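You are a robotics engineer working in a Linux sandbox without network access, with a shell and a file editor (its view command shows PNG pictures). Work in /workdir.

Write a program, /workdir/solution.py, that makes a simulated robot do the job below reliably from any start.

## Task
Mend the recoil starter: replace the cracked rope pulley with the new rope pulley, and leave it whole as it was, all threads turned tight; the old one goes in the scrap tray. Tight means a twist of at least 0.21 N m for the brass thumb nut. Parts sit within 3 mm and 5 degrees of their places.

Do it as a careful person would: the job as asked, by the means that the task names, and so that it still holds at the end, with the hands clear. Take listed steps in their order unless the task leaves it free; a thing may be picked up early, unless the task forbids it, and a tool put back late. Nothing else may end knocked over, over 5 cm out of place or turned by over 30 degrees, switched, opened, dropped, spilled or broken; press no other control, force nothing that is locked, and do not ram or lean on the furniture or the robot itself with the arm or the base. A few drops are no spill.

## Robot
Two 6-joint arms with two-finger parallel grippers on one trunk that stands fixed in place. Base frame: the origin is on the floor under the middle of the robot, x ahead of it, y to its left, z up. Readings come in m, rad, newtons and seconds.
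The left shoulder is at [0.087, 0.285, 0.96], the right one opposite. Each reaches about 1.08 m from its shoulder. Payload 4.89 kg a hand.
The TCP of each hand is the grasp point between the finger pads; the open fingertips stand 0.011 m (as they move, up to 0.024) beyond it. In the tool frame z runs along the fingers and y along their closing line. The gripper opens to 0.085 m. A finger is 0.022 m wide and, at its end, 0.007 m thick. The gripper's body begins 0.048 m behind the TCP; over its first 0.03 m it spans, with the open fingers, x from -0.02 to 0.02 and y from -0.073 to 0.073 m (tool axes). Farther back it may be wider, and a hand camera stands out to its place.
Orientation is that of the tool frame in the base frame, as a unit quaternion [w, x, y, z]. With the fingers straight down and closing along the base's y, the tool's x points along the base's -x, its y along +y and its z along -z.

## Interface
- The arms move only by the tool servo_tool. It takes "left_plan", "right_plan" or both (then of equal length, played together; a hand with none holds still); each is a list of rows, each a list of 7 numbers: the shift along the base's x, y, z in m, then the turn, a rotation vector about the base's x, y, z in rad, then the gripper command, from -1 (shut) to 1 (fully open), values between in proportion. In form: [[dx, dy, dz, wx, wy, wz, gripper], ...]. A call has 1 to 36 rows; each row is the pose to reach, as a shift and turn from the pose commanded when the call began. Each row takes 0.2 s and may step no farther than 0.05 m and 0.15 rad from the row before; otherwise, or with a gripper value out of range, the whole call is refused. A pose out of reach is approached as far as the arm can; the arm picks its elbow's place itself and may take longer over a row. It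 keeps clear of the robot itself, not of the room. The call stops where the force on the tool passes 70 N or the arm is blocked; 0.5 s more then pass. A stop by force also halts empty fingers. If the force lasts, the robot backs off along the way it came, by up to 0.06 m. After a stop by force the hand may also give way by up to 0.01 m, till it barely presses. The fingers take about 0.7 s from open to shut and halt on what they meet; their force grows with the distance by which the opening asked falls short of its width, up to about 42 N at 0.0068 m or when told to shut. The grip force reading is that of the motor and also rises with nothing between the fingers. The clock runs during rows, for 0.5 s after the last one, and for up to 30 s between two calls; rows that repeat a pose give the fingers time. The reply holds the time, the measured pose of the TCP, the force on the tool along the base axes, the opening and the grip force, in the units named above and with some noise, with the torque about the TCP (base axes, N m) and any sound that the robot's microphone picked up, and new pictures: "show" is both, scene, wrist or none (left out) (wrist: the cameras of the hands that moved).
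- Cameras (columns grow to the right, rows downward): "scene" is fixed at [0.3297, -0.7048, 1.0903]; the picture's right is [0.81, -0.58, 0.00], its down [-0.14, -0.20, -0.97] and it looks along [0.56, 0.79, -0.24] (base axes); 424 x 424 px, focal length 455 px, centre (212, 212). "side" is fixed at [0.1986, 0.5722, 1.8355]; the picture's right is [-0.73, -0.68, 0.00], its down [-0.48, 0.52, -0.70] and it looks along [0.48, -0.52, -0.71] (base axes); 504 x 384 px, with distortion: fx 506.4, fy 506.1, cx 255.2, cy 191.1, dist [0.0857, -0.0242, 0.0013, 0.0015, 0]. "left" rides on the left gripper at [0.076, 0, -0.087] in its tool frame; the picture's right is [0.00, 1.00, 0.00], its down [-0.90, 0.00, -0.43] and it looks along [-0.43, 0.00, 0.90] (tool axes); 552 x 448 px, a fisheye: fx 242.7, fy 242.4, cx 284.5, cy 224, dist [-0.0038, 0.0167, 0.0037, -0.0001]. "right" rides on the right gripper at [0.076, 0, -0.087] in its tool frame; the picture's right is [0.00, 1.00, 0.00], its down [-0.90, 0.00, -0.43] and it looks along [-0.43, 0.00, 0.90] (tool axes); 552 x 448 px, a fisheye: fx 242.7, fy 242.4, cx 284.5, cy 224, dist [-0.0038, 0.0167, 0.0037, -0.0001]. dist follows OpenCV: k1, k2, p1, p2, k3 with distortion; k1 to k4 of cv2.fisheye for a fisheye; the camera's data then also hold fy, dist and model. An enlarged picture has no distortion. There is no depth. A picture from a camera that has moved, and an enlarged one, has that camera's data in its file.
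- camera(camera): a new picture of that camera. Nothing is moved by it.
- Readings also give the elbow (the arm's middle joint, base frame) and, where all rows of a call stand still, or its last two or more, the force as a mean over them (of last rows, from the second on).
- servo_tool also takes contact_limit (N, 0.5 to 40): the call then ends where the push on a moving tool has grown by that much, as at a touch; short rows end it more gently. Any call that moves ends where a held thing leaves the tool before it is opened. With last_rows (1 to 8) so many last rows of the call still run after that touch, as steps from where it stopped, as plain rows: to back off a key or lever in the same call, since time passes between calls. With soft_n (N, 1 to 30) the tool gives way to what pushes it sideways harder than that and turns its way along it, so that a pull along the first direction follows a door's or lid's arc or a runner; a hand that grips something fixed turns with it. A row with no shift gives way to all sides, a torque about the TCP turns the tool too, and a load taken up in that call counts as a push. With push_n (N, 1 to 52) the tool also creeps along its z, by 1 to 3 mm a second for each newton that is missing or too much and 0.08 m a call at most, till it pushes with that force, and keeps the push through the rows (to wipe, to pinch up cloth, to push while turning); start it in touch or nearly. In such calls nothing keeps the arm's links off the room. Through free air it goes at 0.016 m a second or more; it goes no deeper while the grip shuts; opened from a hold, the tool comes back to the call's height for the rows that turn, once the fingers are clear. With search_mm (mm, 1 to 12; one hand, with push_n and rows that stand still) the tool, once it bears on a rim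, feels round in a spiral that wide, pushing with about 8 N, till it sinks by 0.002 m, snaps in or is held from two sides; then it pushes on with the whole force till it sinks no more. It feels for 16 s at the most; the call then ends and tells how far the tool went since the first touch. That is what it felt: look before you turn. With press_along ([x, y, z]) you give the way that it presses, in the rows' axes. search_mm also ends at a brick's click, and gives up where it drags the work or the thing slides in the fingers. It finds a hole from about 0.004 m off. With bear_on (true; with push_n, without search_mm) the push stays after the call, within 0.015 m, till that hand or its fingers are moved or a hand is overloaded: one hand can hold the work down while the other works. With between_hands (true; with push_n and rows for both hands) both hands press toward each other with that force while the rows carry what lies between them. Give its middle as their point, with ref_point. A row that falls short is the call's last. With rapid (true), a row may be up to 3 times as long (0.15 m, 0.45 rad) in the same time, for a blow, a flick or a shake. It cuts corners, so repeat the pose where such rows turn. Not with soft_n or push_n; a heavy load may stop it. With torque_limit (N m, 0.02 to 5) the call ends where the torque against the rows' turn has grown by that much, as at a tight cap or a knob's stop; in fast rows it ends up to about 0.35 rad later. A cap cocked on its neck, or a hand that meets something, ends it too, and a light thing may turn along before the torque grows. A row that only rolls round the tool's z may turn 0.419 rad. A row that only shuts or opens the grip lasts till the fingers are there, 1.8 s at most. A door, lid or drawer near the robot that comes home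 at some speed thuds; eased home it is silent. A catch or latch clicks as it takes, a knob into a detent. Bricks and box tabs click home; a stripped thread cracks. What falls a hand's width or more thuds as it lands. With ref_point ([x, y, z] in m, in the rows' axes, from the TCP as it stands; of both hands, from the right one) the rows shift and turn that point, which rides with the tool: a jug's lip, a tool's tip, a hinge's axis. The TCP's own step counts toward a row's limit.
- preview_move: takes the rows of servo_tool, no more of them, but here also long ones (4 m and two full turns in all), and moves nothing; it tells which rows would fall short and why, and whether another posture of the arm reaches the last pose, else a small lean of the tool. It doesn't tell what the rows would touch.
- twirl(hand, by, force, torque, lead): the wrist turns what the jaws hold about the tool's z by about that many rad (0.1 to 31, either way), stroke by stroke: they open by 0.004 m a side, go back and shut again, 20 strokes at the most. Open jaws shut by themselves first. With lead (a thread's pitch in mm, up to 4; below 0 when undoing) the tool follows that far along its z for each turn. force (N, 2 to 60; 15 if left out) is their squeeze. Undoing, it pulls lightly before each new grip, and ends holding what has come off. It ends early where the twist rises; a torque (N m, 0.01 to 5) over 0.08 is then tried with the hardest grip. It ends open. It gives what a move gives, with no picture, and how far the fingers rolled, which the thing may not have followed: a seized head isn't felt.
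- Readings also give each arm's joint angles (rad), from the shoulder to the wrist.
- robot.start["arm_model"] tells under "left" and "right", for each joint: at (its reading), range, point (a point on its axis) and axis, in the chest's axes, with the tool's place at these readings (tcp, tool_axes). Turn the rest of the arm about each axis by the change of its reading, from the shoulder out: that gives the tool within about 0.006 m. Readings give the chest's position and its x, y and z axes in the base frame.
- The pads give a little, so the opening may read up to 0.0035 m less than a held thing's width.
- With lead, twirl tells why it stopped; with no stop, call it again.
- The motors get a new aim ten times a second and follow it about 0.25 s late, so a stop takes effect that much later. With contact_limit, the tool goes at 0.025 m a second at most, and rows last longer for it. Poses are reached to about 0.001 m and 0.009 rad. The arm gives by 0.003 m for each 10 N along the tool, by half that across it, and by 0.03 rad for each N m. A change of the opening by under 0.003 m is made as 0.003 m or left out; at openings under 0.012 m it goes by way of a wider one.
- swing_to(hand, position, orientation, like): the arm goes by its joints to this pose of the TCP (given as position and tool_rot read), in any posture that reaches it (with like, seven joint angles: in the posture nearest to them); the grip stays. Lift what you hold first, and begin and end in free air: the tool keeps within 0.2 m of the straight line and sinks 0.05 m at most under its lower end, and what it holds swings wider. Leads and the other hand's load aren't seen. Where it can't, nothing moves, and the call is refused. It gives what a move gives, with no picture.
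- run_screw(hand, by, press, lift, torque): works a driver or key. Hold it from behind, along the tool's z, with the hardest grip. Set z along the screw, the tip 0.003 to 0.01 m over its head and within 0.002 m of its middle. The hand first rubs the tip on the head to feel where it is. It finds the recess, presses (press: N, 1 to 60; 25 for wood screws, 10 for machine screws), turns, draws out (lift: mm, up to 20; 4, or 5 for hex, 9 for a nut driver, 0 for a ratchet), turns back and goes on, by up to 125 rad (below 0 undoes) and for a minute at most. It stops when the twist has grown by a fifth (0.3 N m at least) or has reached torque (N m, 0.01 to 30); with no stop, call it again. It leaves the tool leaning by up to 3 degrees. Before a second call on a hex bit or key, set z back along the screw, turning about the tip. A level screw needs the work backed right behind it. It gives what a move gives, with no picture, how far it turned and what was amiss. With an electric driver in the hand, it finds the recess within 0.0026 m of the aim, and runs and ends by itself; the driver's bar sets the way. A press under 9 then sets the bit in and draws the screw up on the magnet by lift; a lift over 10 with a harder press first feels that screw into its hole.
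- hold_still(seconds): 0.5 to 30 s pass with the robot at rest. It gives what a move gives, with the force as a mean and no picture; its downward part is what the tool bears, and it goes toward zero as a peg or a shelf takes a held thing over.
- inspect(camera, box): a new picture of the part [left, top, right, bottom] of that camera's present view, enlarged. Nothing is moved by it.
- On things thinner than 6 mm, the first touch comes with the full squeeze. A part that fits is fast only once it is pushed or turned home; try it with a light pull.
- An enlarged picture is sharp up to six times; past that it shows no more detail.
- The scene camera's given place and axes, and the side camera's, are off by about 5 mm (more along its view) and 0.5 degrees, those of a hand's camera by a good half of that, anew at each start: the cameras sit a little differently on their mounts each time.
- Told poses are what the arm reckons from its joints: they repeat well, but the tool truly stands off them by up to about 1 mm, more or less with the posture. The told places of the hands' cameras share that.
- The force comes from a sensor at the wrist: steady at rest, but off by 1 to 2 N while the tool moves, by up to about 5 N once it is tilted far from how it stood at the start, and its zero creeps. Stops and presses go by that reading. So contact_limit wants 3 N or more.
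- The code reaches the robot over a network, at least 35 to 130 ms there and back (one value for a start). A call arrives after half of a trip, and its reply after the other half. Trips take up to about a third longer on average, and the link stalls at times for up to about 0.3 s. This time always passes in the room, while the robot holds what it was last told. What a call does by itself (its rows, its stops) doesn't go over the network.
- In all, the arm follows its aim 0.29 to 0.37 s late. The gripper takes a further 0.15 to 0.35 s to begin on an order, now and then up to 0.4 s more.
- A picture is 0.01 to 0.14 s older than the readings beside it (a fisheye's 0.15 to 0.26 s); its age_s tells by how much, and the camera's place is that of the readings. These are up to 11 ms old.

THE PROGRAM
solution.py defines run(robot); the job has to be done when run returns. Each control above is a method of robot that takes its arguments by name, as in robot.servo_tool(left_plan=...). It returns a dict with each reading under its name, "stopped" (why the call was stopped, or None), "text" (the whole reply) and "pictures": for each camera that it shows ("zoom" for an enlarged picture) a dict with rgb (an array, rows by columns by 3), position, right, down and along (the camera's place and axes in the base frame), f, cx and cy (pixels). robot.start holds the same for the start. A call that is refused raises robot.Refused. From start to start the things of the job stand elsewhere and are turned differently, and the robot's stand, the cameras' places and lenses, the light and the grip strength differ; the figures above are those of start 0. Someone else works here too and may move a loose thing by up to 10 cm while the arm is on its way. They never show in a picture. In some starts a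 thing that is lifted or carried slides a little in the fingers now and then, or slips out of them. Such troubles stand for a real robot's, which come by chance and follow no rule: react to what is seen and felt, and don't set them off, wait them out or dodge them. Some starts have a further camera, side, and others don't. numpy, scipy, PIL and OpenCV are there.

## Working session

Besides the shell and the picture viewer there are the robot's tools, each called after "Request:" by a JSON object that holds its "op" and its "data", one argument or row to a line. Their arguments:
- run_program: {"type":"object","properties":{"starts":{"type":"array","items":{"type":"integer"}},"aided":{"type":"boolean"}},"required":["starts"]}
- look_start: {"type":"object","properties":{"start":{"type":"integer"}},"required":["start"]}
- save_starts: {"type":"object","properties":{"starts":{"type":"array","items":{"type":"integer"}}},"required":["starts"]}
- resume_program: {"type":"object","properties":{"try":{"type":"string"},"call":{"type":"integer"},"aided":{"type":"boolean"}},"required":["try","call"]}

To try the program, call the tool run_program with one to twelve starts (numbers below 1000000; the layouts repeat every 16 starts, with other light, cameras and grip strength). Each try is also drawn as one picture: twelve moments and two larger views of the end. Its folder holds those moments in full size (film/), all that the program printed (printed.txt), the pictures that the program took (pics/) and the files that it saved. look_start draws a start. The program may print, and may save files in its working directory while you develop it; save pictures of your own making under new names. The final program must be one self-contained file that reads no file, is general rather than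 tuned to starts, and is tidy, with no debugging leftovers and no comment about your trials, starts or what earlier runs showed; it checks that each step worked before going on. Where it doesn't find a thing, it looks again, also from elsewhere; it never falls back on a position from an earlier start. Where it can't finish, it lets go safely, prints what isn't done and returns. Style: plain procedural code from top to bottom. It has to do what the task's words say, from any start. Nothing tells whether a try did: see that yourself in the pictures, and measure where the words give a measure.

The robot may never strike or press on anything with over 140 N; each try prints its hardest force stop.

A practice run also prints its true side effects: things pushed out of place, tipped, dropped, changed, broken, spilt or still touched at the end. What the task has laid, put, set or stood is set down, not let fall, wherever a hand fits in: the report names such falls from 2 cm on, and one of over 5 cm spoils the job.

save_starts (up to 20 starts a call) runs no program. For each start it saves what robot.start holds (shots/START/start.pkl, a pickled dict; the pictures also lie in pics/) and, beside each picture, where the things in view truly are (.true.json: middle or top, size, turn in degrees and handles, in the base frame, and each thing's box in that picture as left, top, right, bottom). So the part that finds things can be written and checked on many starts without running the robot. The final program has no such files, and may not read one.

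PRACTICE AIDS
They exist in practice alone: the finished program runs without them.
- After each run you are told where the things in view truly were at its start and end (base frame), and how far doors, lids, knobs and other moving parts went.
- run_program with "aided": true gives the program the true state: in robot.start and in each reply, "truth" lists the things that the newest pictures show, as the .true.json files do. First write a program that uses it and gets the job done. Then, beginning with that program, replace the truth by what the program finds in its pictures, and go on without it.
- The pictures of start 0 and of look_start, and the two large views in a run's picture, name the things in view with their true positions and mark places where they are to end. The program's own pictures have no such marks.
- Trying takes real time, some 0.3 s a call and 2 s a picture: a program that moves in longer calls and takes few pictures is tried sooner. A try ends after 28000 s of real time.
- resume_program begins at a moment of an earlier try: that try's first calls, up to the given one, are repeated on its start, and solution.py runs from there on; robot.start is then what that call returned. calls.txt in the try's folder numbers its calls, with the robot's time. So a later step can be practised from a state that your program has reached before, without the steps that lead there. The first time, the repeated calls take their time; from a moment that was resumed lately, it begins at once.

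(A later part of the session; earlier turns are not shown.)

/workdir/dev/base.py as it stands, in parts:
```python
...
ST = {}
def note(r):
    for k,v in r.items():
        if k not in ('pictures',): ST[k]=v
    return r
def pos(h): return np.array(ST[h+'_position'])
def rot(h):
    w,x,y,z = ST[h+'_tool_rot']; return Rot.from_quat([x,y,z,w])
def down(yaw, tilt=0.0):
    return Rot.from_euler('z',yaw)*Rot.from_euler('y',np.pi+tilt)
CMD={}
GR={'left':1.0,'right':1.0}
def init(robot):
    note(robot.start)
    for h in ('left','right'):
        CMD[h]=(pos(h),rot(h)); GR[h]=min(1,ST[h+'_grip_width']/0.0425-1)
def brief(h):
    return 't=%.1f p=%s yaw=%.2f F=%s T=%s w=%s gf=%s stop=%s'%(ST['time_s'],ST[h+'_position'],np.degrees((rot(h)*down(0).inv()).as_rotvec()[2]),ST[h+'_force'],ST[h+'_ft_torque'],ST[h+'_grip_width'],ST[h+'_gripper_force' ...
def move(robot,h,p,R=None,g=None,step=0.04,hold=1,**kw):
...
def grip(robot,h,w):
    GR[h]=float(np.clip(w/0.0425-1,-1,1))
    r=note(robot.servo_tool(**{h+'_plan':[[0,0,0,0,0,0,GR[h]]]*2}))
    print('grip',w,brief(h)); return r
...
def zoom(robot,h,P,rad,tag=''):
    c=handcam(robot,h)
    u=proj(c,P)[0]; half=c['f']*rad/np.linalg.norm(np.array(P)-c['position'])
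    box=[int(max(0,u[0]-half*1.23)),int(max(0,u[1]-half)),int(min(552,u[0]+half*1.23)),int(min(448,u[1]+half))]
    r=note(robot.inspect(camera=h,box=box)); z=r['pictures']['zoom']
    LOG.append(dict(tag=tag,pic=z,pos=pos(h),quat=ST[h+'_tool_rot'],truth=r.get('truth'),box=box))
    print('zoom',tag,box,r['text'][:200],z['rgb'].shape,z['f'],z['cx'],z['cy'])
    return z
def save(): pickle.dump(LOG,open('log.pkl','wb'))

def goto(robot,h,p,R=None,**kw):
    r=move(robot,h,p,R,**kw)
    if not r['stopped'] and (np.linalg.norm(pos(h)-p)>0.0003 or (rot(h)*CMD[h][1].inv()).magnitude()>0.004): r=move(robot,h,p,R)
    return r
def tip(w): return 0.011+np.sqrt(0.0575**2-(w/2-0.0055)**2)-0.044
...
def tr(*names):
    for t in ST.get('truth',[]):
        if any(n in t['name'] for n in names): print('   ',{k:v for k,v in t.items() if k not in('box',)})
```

View /workdir/tmp/a.png

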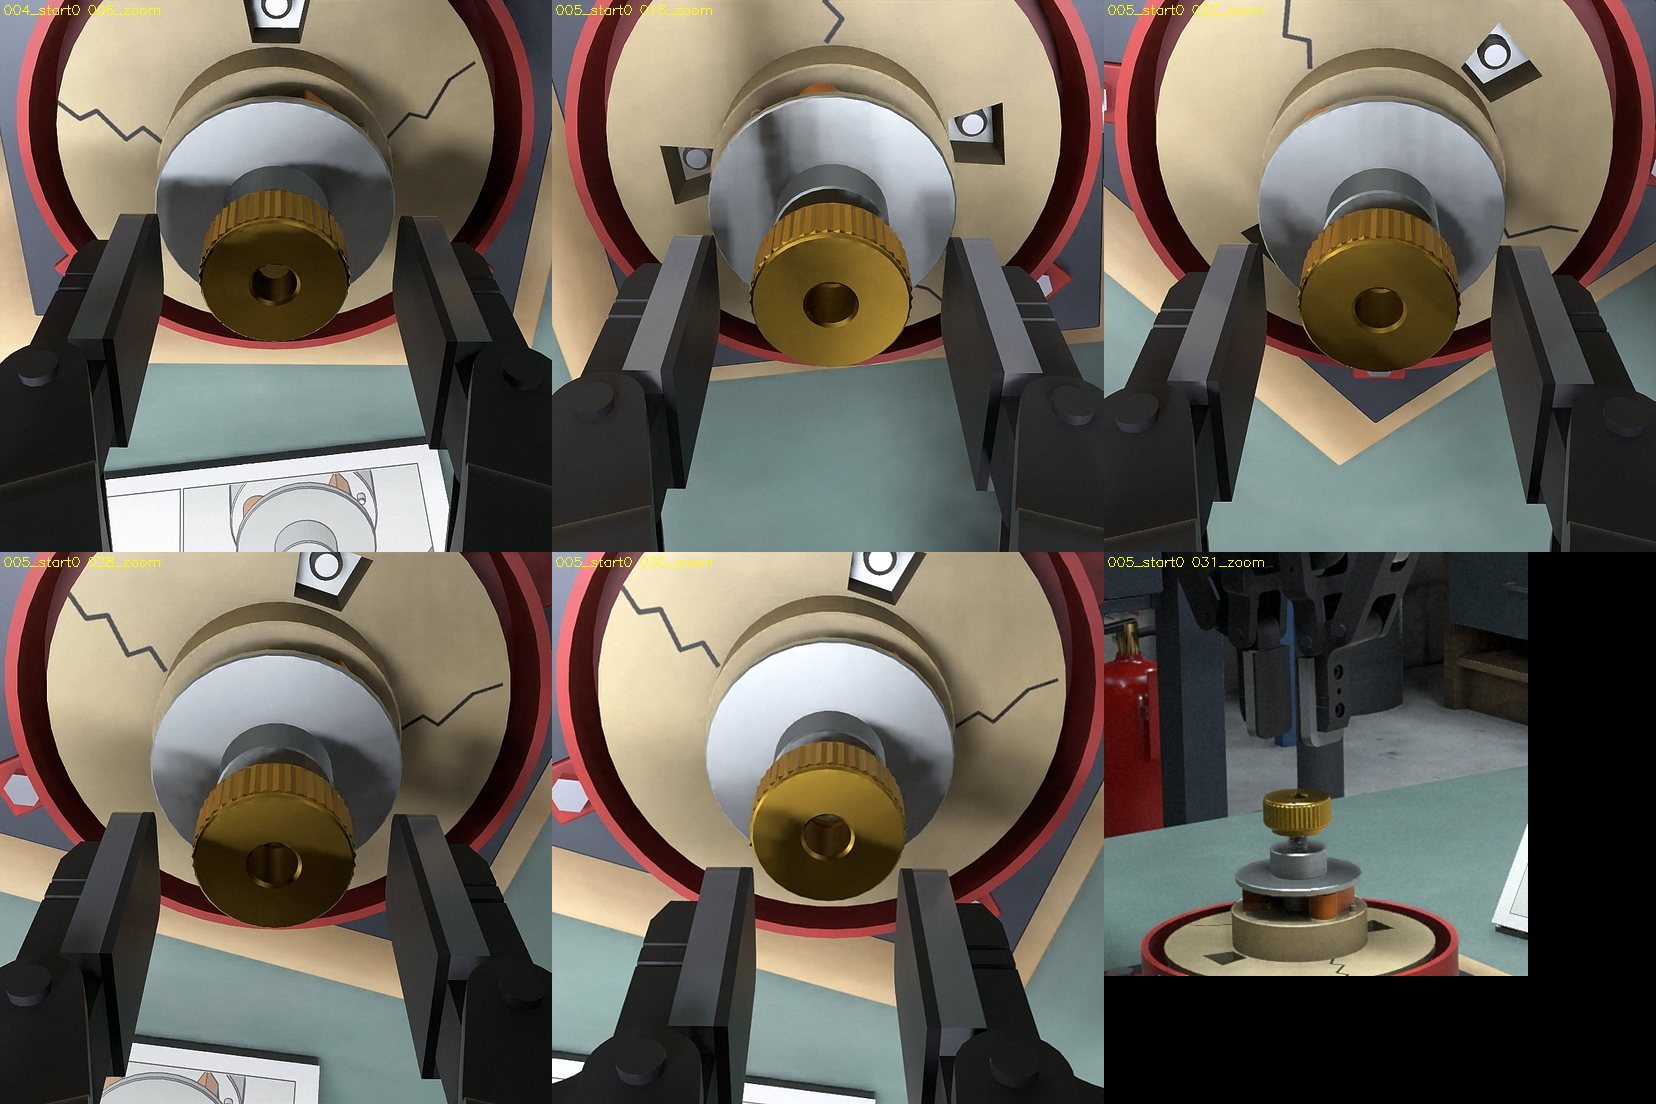

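```bash
cd /workdir; cat >> dev/base.py <<'EOF'
def resume(robot):
    init(robot)
    robot.start['pictures']={h:dict(f=242.7,fy=242.4,cx=284.5,cy=224.0,dist=[-0.0038, 0.0167, 0.0037, -0.0001],model='fisheye') for h in ('left','right')}
def rows(robot,h,rr,**kw):
    r=note(robot.servo_tool(**{h+'_plan':[[float(x) for x in q[:6]]+[GR[h] if len(q)<7 else float(q[6])] for q in rr]},**kw))
    CMD[h]=(pos(h),rot(h))
    print('rows',np.round(rr[-1],4),brief(h), [l for l in r['text'].split('\n') if not l.startswith(('right_','chest','left_','time_s'))]); return r
def yaw(h): return (rot(h)*down(0).inv()).as_rotvec()[2]
EOF
cat > dev/e3.py <<'EOF'
def run(robot):
    resume(robot)
    h='left'; c=np.array([0.855,0.14,0.83])
    goto(robot,h,[c[0],c[1],0.8325+tip(0.028)],down(yaw(h)))
    grip(robot,h,0.022)
    for k in range(5):
        rows(robot,h,[[0,0,0.001,0,0,0]]*3)
        if abs(ST['left_force'][2])>8: break
    zoom(robot,h,[c[0],c[1],0.84],0.04,'nutup'); tr('nut','plate')
    if abs(ST['left_force'][2])>4:
        for k in range(8):
            rows(robot,h,[[0,0,0,0,0,0.25],[0,0,0,0,0,0.25]],torque_limit=0.3)
        zoom(robot,h,[c[0],c[1],0.84],0.04,'nutup'); tr('nut','plate')
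    save()
EOF
cat dev/base.py dev/e3.py > solution.py
```

```text
(no output)
```

Request:
{"op": "resume_program", "data": {
  "try": "runs/004_start0",
  "call": 11,
  "aided": true
}}

```text
start 0: the program ran to its end; ended at 215 s after 16 calls; force stops 0; side effects: rs nut is still touched; picture: runs/006_start0/film.png
truly, at the start (base frame, m): new rope pulley middle [0.928, -0.298, 0.766], turned -67.0 degrees; pawl middle [0.864, 0.126, 0.802], turned 28.0 degrees; pawl middle [0.846, 0.154, 0.802], turned -152.0 degrees; friction plate middle [0.855, 0.14, 0.816], turned -90.0 degrees; brass thumb nut middle [0.855, 0.14, 0.83], turned -90.0 degrees; cracked rope pulley middle [0.855, 0.14, 0.786], turned -90.0 degrees; scrap top [0.806, -0.07, 0.75], turned 59.0 degrees; scrap tray middle [0.806, -0.07, 0.759], turned 59.0 degrees; starter housing middle [0.855, 0.14, 0.789], turned -90.0 degrees
truly, at the end (base frame, m): new rope pulley middle [0.928, -0.298, 0.766], turned -67.0 degrees; pawl middle [0.865, 0.126, 0.803], turned 28.0 degrees; friction plate middle [0.856, 0.14, 0.816], turned -90.0 degrees; brass thumb nut middle [0.856, 0.14, 0.838], turned -107.0 degrees; cracked rope pulley middle [0.856, 0.14, 0.786], turned -90.0 degrees; scrap top [0.806, -0.07, 0.75], turned 59.0 degrees; starter housing middle [0.856, 0.14, 0.789], turned -90.0 degrees; starter board middle [0.855, -0.06, 0.743], turned -90.0 degrees; scrap tray middle [0.806, -0.07, 0.759], turned 59.0 degrees; recoil starter leaflet middle [1.138, 0.017, 0.873], turned -80.0 degrees
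ilt': 0, 'foot_top_z': [0.83, 0.845]}
rows [0.   0.   0.   0.   0.   0.25] t=207.3 p=[0.8549, 0.1407, 0.8568] yaw=95.68 F=[-2.4, 0.6, -8.0] T=[-0.06, 0.05, -0.02] w=0.0282 gf=25.3 stop=None ["left joints allow a turn about the tool's z of: [4.887, -1.222]"]
rows [0.   0.   0.   0.   0.   0.25] t=208.5 p=[0.8545, 0.1406, 0.8569] yaw=110.11 F=[-5.1, 1.7, -8.2] T=[-0.02, 0.11, -0.02] w=0.0282 gf=24.7 stop=None ["left joints allow a turn about the tool's z of: [5.061, -0.873]"]
rows [0.   0.   0.   0.   0.   0.25] t=209.6 p=[0.8541, 0.1403, 0.8569] yaw=124.46 F=[-5.7, 1.3, -7.7] T=[0.02, 0.04, -0.02] w=0.0282 gf=25.0 stop=None ["left joints allow a turn about the tool's z of: [5.411, -0.698]"]
rows [0.   0.   0.   0.   0.   0.25] t=210.8 p=[0.8539, 0.14, 0.857] yaw=138.78 F=[-5.8, -0.8, -6.1] T=[0.13, 0.18, -0.03] w=0.0282 gf=24.9 stop=None ["left joints allow a turn about the tool's z of: [5.585, -0.349]"]
rows [0.   0.   0.   0.   0.   0.25] t=212.1 p=[0.8537, 0.1396, 0.8572] yaw=152.93 F=[-6.3, -0.1, -6.7] T=[-0.05, 0.12, -0.02] w=0.0282 gf=24.9 stop=None ["left joints allow a turn about the tool's z of: [5.76, -0.175]"]
rows [0.   0.   0.   0.   0.   0.25] t=213.3 p=[0.8537, 0.1394, 0.8573] yaw=165.07 F=[-6.1, -5.6, -6.3] T=[0.02, 0.17, -0.04] w=0.0282 gf=24.9 stop=None ["left joints allow a turn about the tool's z of: [6.109, 0.0]"]
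rows [0.   0.   0.   0.   0.   0.25] t=214.2 p=[0.8538, 0.1395, 0.8573] yaw=165.07 F=[-5.9, -5.9, -6.8] T=[0.08, 0.16, -0.02] w=0.0282 gf=25.2 stop=None ['left hand out of reach, approached as far as the arm can: row 1 (row 1: joint 6 at its end (1 is at the shoulder); short by 0.001 m and 0.244 rad)', "left joints allow a turn about the tool's z of: [6.109, 0.0]"]
rows [0.   0.   0.   0.   0.   0.25] t=215.1 p=[0.8539, 0.1396, 0.8574] yaw=165.18 F=[-5.1, -8.9, -6.9] T=[0.05, 0.09, 0.01] w=0.0282 gf=24.8 stop=None ['left hand out of reach, approached as far as the arm can: row 1 (row 1: joint 6 at its end (1 is at the shoulder); short by 0.001 m and 0.244 rad)', "left joints allow a turn about the tool's z of: [6.109, 0.0]"]
zoom nutup [190, 191, 375, 342] 2.60 times; it has an f, cx and cy of its own (552, 552, 3) 630.5 282.4 144.5
    {'name': 'friction plate', 'centre': [0.856, 0.14, 0.816], 'size': [0.054, 0.054, 0.014], 'yaw': -90.0, 'tilt': 0, 'foot_top_z': [0.809, 0.823]}
    {'name': 'brass thumb nut', 'centre': [0.856, 0.14, 0.838], 'size': [0.028, 0.028, 0.015], 'yaw': -107.0, 'tilt': 0, 'foot_top_z': [0.83, 0.845]}
```

```bash
cd /workdir; R=$(ls -d runs/* | tail -1); ls $R/pics | grep png; cut -c1-2500 $R/printed.txt
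```

```text
017_zoom.png
024_zoom.png
034_zoom.png
move [0.855  0.14   0.8564] t=197.6 p=[0.8548, 0.1396, 0.8566] yaw=81.49 F=[0.0, -0.5, 0.4] T=[0.07, 0.02, 0.01] w=0.0419 gf=0.1 stop=None
move [0.855  0.14   0.8564] t=198.8 p=[0.8556, 0.1405, 0.8565] yaw=81.49 F=[0.1, 0.1, 0.2] T=[-0.02, 0.02, 0.0] w=0.0419 gf=0.0 stop=None
grip 0.022 t=201.2 p=[0.8554, 0.1406, 0.8564] yaw=81.49 F=[0.2, 0.0, -0.6] T=[0.0, 0.02, 0.0] w=0.0282 gf=24.8 stop=None
rows [0.    0.    0.001 0.    0.    0.   ] t=203.4 p=[0.8554, 0.1405, 0.8564] yaw=81.49 F=[0.5, 0.0, -2.9] T=[-0.02, 0.06, 0.0] w=0.0282 gf=25.3 stop=None ["left joints allow a turn about the tool's z of: [4.538, -1.396]"]
rows [0.    0.    0.001 0.    0.    0.   ] t=204.8 p=[0.8554, 0.1405, 0.8565] yaw=81.49 F=[-0.1, -0.2, -6.5] T=[0.0, 0.06, 0.0] w=0.0282 gf=25.3 stop=None ["left joints allow a turn about the tool's z of: [4.538, -1.396]"]
rows [0.    0.    0.001 0.    0.    0.   ] t=206.1 p=[0.8554, 0.1405, 0.8565] yaw=81.49 F=[-0.7, 0.0, -9.5] T=[-0.03, 0.02, 0.01] w=0.0282 gf=24.9 stop=None ["left joints allow a turn about the tool's z of: [4.538, -1.396]"]
zoom nutup [191, 192, 378, 344] 2.56 times; it has an f, cx and cy of its own (552, 552, 3) 620.9 275.8 142.1
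    {'name': 'friction plate', 'centre': [0.855, 0.14, 0.816], 'size': [0.054, 0.054, 0.014], 'yaw': -90.0, 'tilt': 0, 'foot_top_z': [0.809, 0.823]}
    {'name': 'brass thumb nut', 'centre': [0.855, 0.14, 0.838], 'size': [0.028, 0.028, 0.015], 'yaw': 170.0, 'tilt': 0, 'foot_top_z': [0.83, 0.845]}
rows [0.   0.   0.   0.   0.   0.25] t=207.3 p=[0.8549, 0.1407, 0.8568] yaw=95.68 F=[-2.4, 0.6, -8.0] T=[-0.06, 0.05, -0.02] w=0.0282 gf=25.3 stop=None ["left joints allow a turn about the tool's z of: [4.887, -1.222]"]
rows [0.   0.   0.   0.   0.   0.25] t=208.5 p=[0.8545, 0.1406, 0.8569] yaw=110.11 F=[-5.1, 1.7, -8.2] T=[-0.02, 0.11, -0.02] w=0.0282 gf=24.7 stop=None ["left joints allow a turn about the tool's z of: [5.061, -0.873]"]
rows [0.   0.   0.   0.   0.   0.25] t=209.6 p=[0.8541, 0.1403, 0.8569] yaw=124.46 F=[-5.7, 1.3, -7.7] T=[0.02, 0.04, -0.02] w=0.0282 gf=25.0 stop=None ["left joints allow a turn about the tool's z of: [5.411, -0.698]"]
rows [0.   0.   0.   0.   0.   0.25] t=210.8 p=[0.8539, 0.14, 0.857] yaw=138.78 F=[-5.8, -0.8, -6.1] T=[0.13, 0.18, -0.03] w=0.0282 gf=24.9 stop=None ["left joints allow a turn about the tool's z of: [5.585, -0.349]"]
rows [0.   0.   0.   0.   0.   0.25] t=212.1 p=[0.8537, 0.1396, 0.8572] yaw=152.93 F=[-6.3, -0.1, -6.7] T=[-0.05, 0.12, -0.02] w=0.0282 gf=24.9 stop=None ["left joints allow a turn about the tool's z of: [5.76, -0.175]"]
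rows [0.   0.   0.   0.   0.   0.25] t=213.3 p=[0.8537, 0.1394, 0.8573] yaw=165.07 F=[-6.1, -5.6, -6.3] T=[0.02, 0.17, -0.04] w=0.0282 gf=24.9 stop=None ["left joints allow a turn about the tool's z of: [6.109, 0.0]"]
rows [0.   0.   0.   0.   0.   0.25] t=214.2 p=[0.8538, 0.1395, 0.8573] yaw=165.07 F=[-5.9, -5.9, -6.8] T=[0.08, 0.16, -0.02] w=0.0282 gf=25.2 stop=None ['left hand out of reach, approached as far as the arm can: row 1 (row 1: joint 6 at its end (1 is at the shoulder); short by 0.001 m and 0.244 rad)', "left joints allow a turn about the tool's z of: [6.109, 0.0]"]
rows [0.   0.   0.   0.   0.   0.25] t=215.1 p=[0.8539, 0.1396, 0.8574] yaw=165.18 F=[-5.1, -8.9, -6.9] T=[0.05, 0.09, 0.01] w=0.0282 gf=24.8 stop=None ['left hand out of reach, approached as far as the arm can: row 1 (row 1: joint 6 at its end (1 is at the shoulder); short by 0.001 m and 0.244 rad)', "left joints allow a turn about the tool's z of: [6.109, 0.0]"]
zoom nutup [190, 191, 375, 342] 2.60 times; it has an f, cx and cy of its own (552, 552, 3) 630.5 282.4 144.5
    {'name': 'friction plate', 'centre': [0.856, 0.14, 0.816], 'size': [0.054, 0.054, 0.014], 'yaw': -90.0, 'tilt': 0, 'foot_top_z': [0.809, 0.823]}
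    {'name': 'brass thumb nut', 'centre': [0.856, 0.14, 0.838], 'size': [0.028, 0.028, 0.015], 'yaw': -107.0, 'tilt': 0, 'foot_top_z': [0.83, 0.845]}
```

```bash
cd /workdir; cat > dev/e3.py <<'EOF'
def run(robot):
    resume(robot)
    h='left'; c=np.array([0.855,0.14,0.83])
    p=[c[0],c[1],0.8325+tip(0.028)]
    rows(robot,h,[[0,0,0,0,0,-0.4*k] for k in range(1,9)])
    for k in range(6):
        move(robot,h,p,down(-1.8))
    grip(robot,h,0.022)
    rows(robot,h,[[0,0,0.001,0,0,0]]*3)
    for k in range(10):
        rows(robot,h,[[0,0,0.0001,0,0,0.4],[0,0,0.0001,0,0,0.4]])
    zoom(robot,h,[c[0],c[1],0.84],0.04,'nutup'); tr('nut','plate')
    for k in range(4):
        rows(robot,h,[[0,0,0.001,0,0,0]]*3)
        if abs(ST['left_force'][2])>7: break
    zoom(robot,h,[c[0],c[1],0.84],0.04,'nutup'); tr('nut','plate')
    save()
EOF
cat dev/base.py dev/e3.py > solution.py
```

```text
(no output)
```

Request:
{"op": "resume_program", "data": {
  "try": "runs/004_start0",
  "call": 11,
  "aided": true
}}

```text
start 0: the program ran to its end; ended at 228 s after 25 calls; force stops 0; side effects: rs nut is still touched; picture: runs/007_start0/film.png
truly, at the start (base frame, m): new rope pulley middle [0.928, -0.298, 0.766], turned -67.0 degrees; pawl middle [0.864, 0.126, 0.802], turned 28.0 degrees; pawl middle [0.846, 0.154, 0.802], turned -152.0 degrees; friction plate middle [0.855, 0.14, 0.816], turned -90.0 degrees; brass thumb nut middle [0.855, 0.14, 0.83], turned -90.0 degrees; cracked rope pulley middle [0.855, 0.14, 0.786], turned -90.0 degrees; scrap top [0.806, -0.07, 0.75], turned 59.0 degrees; scrap tray middle [0.806, -0.07, 0.759], turned 59.0 degrees; starter housing middle [0.855, 0.14, 0.789], turned -90.0 degrees
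truly, at the end (base frame, m): new rope pulley middle [0.928, -0.298, 0.766], turned -67.0 degrees; pawl middle [0.865, 0.126, 0.802], turned 28.0 degrees; friction plate middle [0.855, 0.14, 0.816], turned -90.0 degrees; brass thumb nut middle [0.856, 0.14, 0.844], turned 46.0 degrees; cracked rope pulley middle [0.855, 0.14, 0.786], turned -90.0 degrees; scrap top [0.806, -0.07, 0.75], turned 59.0 degrees; starter housing middle [0.855, 0.14, 0.789], turned -90.0 degrees; starter board middle [0.855, -0.06, 0.743], turned -90.0 degrees; scrap tray middle [0.806, -0.07, 0.759], turned 59.0 degrees; recoil starter leaflet middle [1.138, 0.017, 0.873], turned -80.0 degrees
] w=0.0275 gf=23.6 stop=None ["left joints allow a turn about the tool's z of: [4.189, -1.745]"]
rows [0.e+00 0.e+00 1.e-04 0.e+00 0.e+00 4.e-01] t=220.3 p=[0.8553, 0.1395, 0.8584] yaw=80.34 F=[0.1, 0.0, -0.1] T=[-0.02, 0.02, 0.0] w=0.0275 gf=23.6 stop=None ["left joints allow a turn about the tool's z of: [4.538, -1.396]"]
rows [0.e+00 0.e+00 1.e-04 0.e+00 0.e+00 4.e-01] t=221.4 p=[0.8556, 0.1397, 0.8591] yaw=103.24 F=[0.0, 0.4, 0.1] T=[-0.05, 0.01, 0.02] w=0.0275 gf=23.5 stop=None ["left joints allow a turn about the tool's z of: [4.887, -1.047]"]
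rows [0.e+00 0.e+00 1.e-04 0.e+00 0.e+00 4.e-01] t=222.6 p=[0.8554, 0.1396, 0.8589] yaw=126.00 F=[-0.8, -0.6, 0.3] T=[0.05, 0.03, 0.01] w=0.0275 gf=23.5 stop=None ["left joints allow a turn about the tool's z of: [5.411, -0.524]"]
zoom nutup [193, 193, 375, 342] 2.65 times; it has an f, cx and cy of its own (552, 552, 3) 642.0 277.5 140.0
    {'name': 'friction plate', 'centre': [0.855, 0.14, 0.816], 'size': [0.054, 0.054, 0.014], 'yaw': -90.0, 'tilt': 0, 'foot_top_z': [0.809, 0.823]}
    {'name': 'brass thumb nut', 'centre': [0.856, 0.14, 0.84], 'size': [0.028, 0.028, 0.015], 'yaw': 46.0, 'tilt': 1, 'foot_top_z': [0.832, 0.848]}
rows [0.    0.    0.001 0.    0.    0.   ] t=224.0 p=[0.8555, 0.1395, 0.8597] yaw=126.00 F=[0.1, 0.0, -0.1] T=[-0.01, 0.02, 0.01] w=0.0275 gf=23.2 stop=None ["left joints allow a turn about the tool's z of: [5.411, -0.524]"]
rows [0.    0.    0.001 0.    0.    0.   ] t=225.4 p=[0.8553, 0.1394, 0.8606] yaw=126.00 F=[0.6, 0.4, -0.5] T=[-0.06, 0.09, 0.01] w=0.0275 gf=23.4 stop=None ["left joints allow a turn about the tool's z of: [5.411, -0.524]"]
rows [0.    0.    0.001 0.    0.    0.   ] t=226.7 p=[0.8556, 0.1394, 0.8615] yaw=126.00 F=[0.6, 0.0, -0.7] T=[0.0, 0.09, 0.01] w=0.0275 gf=23.7 stop=None ["left joints allow a turn about the tool's z of: [5.411, -0.524]"]
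rows [0.    0.    0.001 0.    0.    0.   ] t=228.1 p=[0.8554, 0.1394, 0.8625] yaw=125.90 F=[0.1, -0.2, -0.1] T=[0.03, 0.03, 0.01] w=0.0275 gf=23.8 stop=None ["left joints allow a turn about the tool's z of: [5.411, -0.524]"]
zoom nutup [194, 191, 373, 336] 2.72 times; it has an f, cx and cy of its own (552, 552, 3) 659.9 279.1 150.1
    {'name': 'friction plate', 'centre': [0.855, 0.14, 0.816], 'size': [0.054, 0.054, 0.014], 'yaw': -90.0, 'tilt': 0, 'foot_top_z': [0.809, 0.823]}
    {'name': 'brass thumb nut', 'centre': [0.856, 0.14, 0.844], 'size': [0.028, 0.028, 0.015], 'yaw': 46.0, 'tilt': 1, 'foot_top_z': [0.836, 0.851]}
```

```bash
cd /workdir; R=$(ls -d runs/* | tail -1); ls $R/pics | grep png; cut -c1-200 $R/printed.txt
```

```text
017_zoom.png
039_zoom.png
044_zoom.png
rows [ 0.   0.   0.   0.   0.  -3.2] t=198.9 p=[0.855, 0.1397, 0.8592] yaw=-102.18 F=[-0.3, 0.5, 0.5] T=[-0.08, -0.04, 0.02] w=0.0419 gf=0.0 stop=None ["left joints allow a turn about the tool's z of:
move [0.855  0.14   0.8564] t=200.1 p=[0.855, 0.1396, 0.8563] yaw=-102.59 F=[0.2, 0.2, 0.9] T=[-0.02, 0.03, 0.01] w=0.0419 gf=0.0 stop=None
move [0.855  0.14   0.8564] t=201.2 p=[0.8543, 0.14, 0.8563] yaw=-103.49 F=[0.3, 0.9, 1.0] T=[-0.14, 0.05, 0.02] w=0.0419 gf=0.0 stop=None
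move [0.855  0.14   0.8564] t=202.3 p=[0.8556, 0.1404, 0.8564] yaw=-102.98 F=[0.3, 0.6, 0.7] T=[-0.09, 0.05, 0.02] w=0.0419 gf=0.0 stop=None
move [0.855  0.14   0.8564] t=203.5 p=[0.8552, 0.1397, 0.8563] yaw=-103.23 F=[0.1, 0.6, 0.7] T=[-0.09, 0.03, 0.01] w=0.0419 gf=0.0 stop=None
move [0.855  0.14   0.8564] t=204.6 p=[0.8544, 0.1402, 0.8563] yaw=-103.24 F=[0.4, 0.4, 0.9] T=[-0.06, 0.06, 0.01] w=0.0419 gf=0.1 stop=None
move [0.855  0.14   0.8564] t=205.8 p=[0.8551, 0.1398, 0.8565] yaw=-103.32 F=[0.2, 0.8, 0.4] T=[-0.12, 0.03, 0.01] w=0.0419 gf=0.1 stop=None
grip 0.022 t=208.0 p=[0.8551, 0.1398, 0.8566] yaw=-102.91 F=[0.6, 0.1, 0.8] T=[-0.03, 0.08, 0.01] w=0.0282 gf=24.5 stop=None
rows [0.    0.    0.001 0.    0.    0.   ] t=210.2 p=[0.8551, 0.1398, 0.8566] yaw=-102.91 F=[0.2, 0.1, -1.8] T=[-0.04, 0.04, 0.01] w=0.0282 gf=24.7 stop=None ["left joints allow a turn about the tool'
rows [0.e+00 0.e+00 1.e-04 0.e+00 0.e+00 4.e-01] t=211.4 p=[0.8548, 0.1397, 0.8566] yaw=-80.02 F=[-1.6, 0.0, -2.8] T=[0.0, -0.03, -0.01] w=0.0282 gf=24.7 stop=None ["left joints allow a turn about the
rows [0.e+00 0.e+00 1.e-04 0.e+00 0.e+00 4.e-01] t=212.5 p=[0.8545, 0.1396, 0.8563] yaw=-57.23 F=[-3.5, -1.9, -2.2] T=[0.01, -0.03, -0.02] w=0.0282 gf=25.0 stop=None ["left joints allow a turn about t
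rows [0.e+00 0.e+00 1.e-04 0.e+00 0.e+00 4.e-01] t=213.7 p=[0.8544, 0.1393, 0.8564] yaw=-34.19 F=[-4.9, -0.6, -2.9] T=[0.04, 0.03, -0.03] w=0.0282 gf=24.5 stop=None ["left joints allow a turn about th
rows [0.e+00 0.e+00 1.e-04 0.e+00 0.e+00 4.e-01] t=214.8 p=[0.8543, 0.1391, 0.8565] yaw=-11.14 F=[-1.7, -2.0, -2.3] T=[-0.06, 0.06, -0.02] w=0.0282 gf=25.1 stop=None ["left joints allow a turn about t
rows [0.e+00 0.e+00 1.e-04 0.e+00 0.e+00 4.e-01] t=216.9 p=[0.8552, 0.1394, 0.8583] yaw=11.71 F=[0.9, -2.2, 0.0] T=[0.01, 0.07, 0.01] w=0.0275 gf=23.4 stop=None ["left joints allow a turn about the to
rows [0.e+00 0.e+00 1.e-04 0.e+00 0.e+00 4.e-01] t=218.0 p=[0.8552, 0.1395, 0.8579] yaw=34.69 F=[-0.1, 0.4, -0.3] T=[-0.12, -0.01, 0.02] w=0.0275 gf=24.3 stop=None ["left joints allow a turn about the
rows [0.e+00 0.e+00 1.e-04 0.e+00 0.e+00 4.e-01] t=219.2 p=[0.8552, 0.1395, 0.858] yaw=57.39 F=[0.2, 0.3, -0.2] T=[-0.05, 0.02, 0.01] w=0.0275 gf=23.6 stop=None ["left joints allow a turn about the to
rows [0.e+00 0.e+00 1.e-04 0.e+00 0.e+00 4.e-01] t=220.3 p=[0.8553, 0.1395, 0.8584] yaw=80.34 F=[0.1, 0.0, -0.1] T=[-0.02, 0.02, 0.0] w=0.0275 gf=23.6 stop=None ["left joints allow a turn about the to
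rows [0.e+00 0.e+00 1.e-04 0.e+00 0.e+00 4.e-01] t=221.4 p=[0.8556, 0.1397, 0.8591] yaw=103.24 F=[0.0, 0.4, 0.1] T=[-0.05, 0.01, 0.02] w=0.0275 gf=23.5 stop=None ["left joints allow a turn about the t
rows [0.e+00 0.e+00 1.e-04 0.e+00 0.e+00 4.e-01] t=222.6 p=[0.8554, 0.1396, 0.8589] yaw=126.00 F=[-0.8, -0.6, 0.3] T=[0.05, 0.03, 0.01] w=0.0275 gf=23.5 stop=None ["left joints allow a turn about the 
zoom nutup [193, 193, 375, 342] 2.65 times; it has an f, cx and cy of its own (552, 552, 3) 642.0 277.5 140.0
    {'name': 'friction plate', 'centre': [0.855, 0.14, 0.816], 'size': [0.054, 0.054, 0.014], 'yaw': -90.0, 'tilt': 0, 'foot_top_z': [0.809, 0.823]}
    {'name': 'brass thumb nut', 'centre': [0.856, 0.14, 0.84], 'size': [0.028, 0.028, 0.015], 'yaw': 46.0, 'tilt': 1, 'foot_top_z': [0.832, 0.848]}
rows [0.    0.    0.001 0.    0.    0.   ] t=224.0 p=[0.8555, 0.1395, 0.8597] yaw=126.00 F=[0.1, 0.0, -0.1] T=[-0.01, 0.02, 0.01] w=0.0275 gf=23.2 stop=None ["left joints allow a turn about the tool's
rows [0.    0.    0.001 0.    0.    0.   ] t=225.4 p=[0.8553, 0.1394, 0.8606] yaw=126.00 F=[0.6, 0.4, -0.5] T=[-0.06, 0.09, 0.01] w=0.0275 gf=23.4 stop=None ["left joints allow a turn about the tool's
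rows [0.    0.    0.001 0.    0.    0.   ] t=226.7 p=[0.8556, 0.1394, 0.8615] yaw=126.00 F=[0.6, 0.0, -0.7] T=[0.0, 0.09, 0.01] w=0.0275 gf=23.7 stop=None ["left joints allow a turn about the tool's z
rows [0.    0.    0.001 0.    0.    0.   ] t=228.1 p=[0.8554, 0.1394, 0.8625] yaw=125.90 F=[0.1, -0.2, -0.1] T=[0.03, 0.03, 0.01] w=0.0275 gf=23.8 stop=None ["left joints allow a turn about the tool's
zoom nutup [194, 191, 373, 336] 2.72 times; it has an f, cx and cy of its own (552, 552, 3) 659.9 279.1 150.1
    {'name': 'friction plate', 'centre': [0.855, 0.14, 0.816], 'size': [0.054, 0.054, 0.014], 'yaw': -90.0, 'tilt': 0, 'foot_top_z': [0.809, 0.823]}
    {'name': 'brass thumb nut', 'centre': [0.856, 0.14, 0.844], 'size': [0.028, 0.028, 0.015], 'yaw': 46.0, 'tilt': 1, 'foot_top_z': [0.836, 0.851]}
```

```bash
cd /workdir; cat > dev/e3.py <<'EOF'
def run(robot):
    resume(robot)
    h='left'; c=np.array([0.8553,0.1397,0.83]); GR[h]=0.022/0.0425-1
    move(robot,h,[c[0],c[1],0.90],down(0))
    zoom(robot,h,[c[0],c[1],0.84],0.04,'nutup'); tr('nut')
    pk=np.array([0.80,0.30])
    move(robot,h,[*pk,0.90]); move(robot,h,[*pk,0.775])
    move(robot,h,[*pk,0.755],contact_limit=4,step=0.003); tr('nut')
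    zoom(robot,h,[*pk,0.75],0.04,'nutpark'); tr('nut')
    grip(robot,h,0.045)
    move(robot,h,[*pk,0.83],hold=3)
    zoom(robot,h,[*pk,0.75],0.04,'nutpark'); tr('nut')
    move(robot,h,[*pk,0.88]);
    move(robot,h,[c[0],c[1],0.88],hold=3)
    zoom(robot,h,[c[0],c[1],0.815],0.035,'plate'); tr('plate')
    goto(robot,h,[c[0],c[1],0.8135+tip(0.024)])
    grip(robot,h,0.018)
    zoom(robot,h,[c[0],c[1],0.815],0.035,'plate'); tr('plate')
    for k in range(3): rows(robot,h,[[0,0,0.002,0,0,0]]*2)
    move(robot,h,[c[0],c[1],0.89],step=0.01,hold=3)
    zoom(robot,h,[c[0],c[1],0.83],0.045,'plateup'); tr('plate','pawl')
    pk=np.array([0.87,0.31])
    move(robot,h,[*pk,0.89]); move(robot,h,[*pk,0.78])
    move(robot,h,[*pk,0.755],contact_limit=4,step=0.003); tr('plate')
    grip(robot,h,0.045)
    move(robot,h,[*pk,0.83],hold=3)
    zoom(robot,h,[*pk,0.75],0.04,'platepark'); tr('plate')
    move(robot,h,[*pk,0.88]);
    grip(robot,h,0.085)
    for y in (0,90,-90):
        move(robot,h,[c[0],c[1],0.87],down(np.radians(y)),hold=3)
        zoom(robot,h,[c[0],c[1],0.803],0.035,'pawls'); tr('pawl')
    move(robot,h,[c[0]+0.076,c[1],0.86],down(0),hold=3)
    zoom(robot,h,[c[0],c[1],0.803],0.035,'pawlstop')
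    robot.inspect(camera='scene',box=[150,180,220,250])
    save()
EOF
cat dev/base.py dev/e3.py > solution.py; tail -1 runs/007_start0/calls.txt
```

```text
36 228.2 s inspect
```

Request:
{"op": "resume_program", "data": {
  "try": "runs/007_start0",
  "call": 36,
  "aided": true
}}

```text
start 0: the program ran to its end; ended at 283 s after 38 calls; force stops 0; side effects: none; picture: runs/008_start0/film.png
truly, at the start (base frame, m): new rope pulley middle [0.928, -0.298, 0.766], turned -67.0 degrees; pawl middle [0.864, 0.126, 0.802], turned 28.0 degrees; pawl middle [0.846, 0.154, 0.802], turned -152.0 degrees; friction plate middle [0.855, 0.14, 0.816], turned -90.0 degrees; brass thumb nut middle [0.855, 0.14, 0.83], turned -90.0 degrees; cracked rope pulley middle [0.855, 0.14, 0.786], turned -90.0 degrees; scrap top [0.806, -0.07, 0.75], turned 59.0 degrees; scrap tray middle [0.806, -0.07, 0.759], turned 59.0 degrees; starter housing middle [0.855, 0.14, 0.789], turned -90.0 degrees
truly, at the end (base frame, m): new rope pulley middle [0.928, -0.298, 0.766], turned -67.0 degrees; pawl middle [0.865, 0.126, 0.802], turned 28.0 degrees; pawl middle [0.846, 0.154, 0.802], turned -152.0 degrees; friction plate middle [0.869, 0.311, 0.747], turned -90.0 degrees; brass thumb nut middle [0.8, 0.301, 0.747], turned -80.0 degrees; cracked rope pulley middle [0.855, 0.14, 0.786], turned -90.0 degrees; scrap top [0.806, -0.07, 0.75], turned 59.0 degrees; starter housing middle [0.855, 0.14, 0.789], turned -90.0 degrees; recoil starter leaflet middle [1.138, 0.017, 0.873], turned -80.0 degrees; starter board middle [0.855, -0.06, 0.743], turned -90.0 degrees; scrap tray middle [0.806, -0.07, 0.759], turned 59.0 degrees

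move [0.87 0.31 0.83] t=264.5 p=[0.8697, 0.3097, 0.8302] yaw=-0.34 F=[0.3, 0.2, 0.7] T=[-0.03, 0.03, 0.0] w=0.0451 gf=0.0 stop=None
zoom platepark [220, 166, 350, 272] 4.06 times; it has an f, cx and cy of its own (552, 552, 3) 985.6 273.8 297.9
    {'name': 'friction plate', 'centre': [0.869, 0.311, 0.747], 'size': [0.054, 0.054, 0.014], 'yaw': -90.0, 'tilt': 0, 'foot_top_z': [0.74, 0.754]}
move [0.87 0.31 0.88] t=265.9 p=[0.8699, 0.3096, 0.8794] yaw=-0.34 F=[-0.3, 1.5, -0.1] T=[-0.23, -0.04, 0.0] w=0.0451 gf=0.0 stop=None
grip 0.085 t=267.7 p=[0.8702, 0.3101, 0.8795] yaw=-0.34 F=[-0.2, 1.1, -0.1] T=[-0.16, -0.03, 0.0] w=0.0851 gf=0.1 stop=None
move [0.8553 0.1397 0.87  ] t=270.0 p=[0.8552, 0.1392, 0.8704] yaw=-0.23 F=[0.9, 0.3, -0.3] T=[-0.04, 0.13, 0.0] w=0.0851 gf=0.0 stop=None
zoom pawls [224, 177, 345, 276] 4.40 times; it has an f, cx and cy of its own (552, 552, 3) 1066.9 275.8 263.9
    {'name': 'pawl', 'centre': [0.865, 0.126, 0.802], 'size': [0.033, 0.012, 0.011], 'yaw': 28.0, 'tilt': 0, 'foot_top_z': [0.797, 0.808]}
    {'name': 'pawl', 'centre': [0.846, 0.154, 0.802], 'size': [0.033, 0.012, 0.011], 'yaw': -152.0, 'tilt': 0, 'foot_top_z': [0.797, 0.808]}
move [0.8553 0.1397 0.87  ] t=273.8 p=[0.8554, 0.1396, 0.8702] yaw=90.40 F=[0.1, 0.1, 0.5] T=[-0.01, 0.03, -0.01] w=0.0851 gf=0.0 stop=None
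zoom pawls [223, 178, 345, 276] 4.36 times; it has an f, cx and cy of its own (552, 552, 3) 1057.3 278.3 261.8
    {'name': 'pawl', 'centre': [0.865, 0.126, 0.802], 'size': [0.033, 0.012, 0.011], 'yaw': 28.0, 'tilt': 0, 'foot_top_z': [0.797, 0.808]}
    {'name': 'pawl', 'centre': [0.846, 0.154, 0.802], 'size': [0.033, 0.012, 0.011], 'yaw': -152.0, 'tilt': 0, 'foot_top_z': [0.797, 0.808]}
move [0.8553 0.1397 0.87  ] t=276.6 p=[0.8554, 0.1415, 0.8698] yaw=165.18 F=[-0.4, 0.5, 0.5] T=[-0.07, -0.05, 0.01] w=0.0851 gf=0.1 stop=None
zoom pawls [225, 176, 347, 276] 4.36 times; it has an f, cx and cy of its own (552, 552, 3) 1058.4 268.7 266.5
    {'name': 'pawl', 'centre': [0.865, 0.126, 0.802], 'size': [0.033, 0.012, 0.011], 'yaw': 28.0, 'tilt': 0, 'foot_top_z': [0.797, 0.808]}
    {'name': 'pawl', 'centre': [0.846, 0.154, 0.802], 'size': [0.033, 0.012, 0.011], 'yaw': -152.0, 'tilt': 0, 'foot_top_z': [0.797, 0.808]}
move [0.9313 0.1397 0.86  ] t=282.4 p=[0.9304, 0.1398, 0.8592] yaw=0.00 F=[-0.5, -0.1, 1.2] T=[0.0, -0.06, 0.02] w=0.0851 gf=0.0 stop=None
zoom pawlstop [211, 58, 357, 176] 3.06 times; it has an f, cx and cy of its own (552, 552, 3) 743.7 277.8 664.6
```

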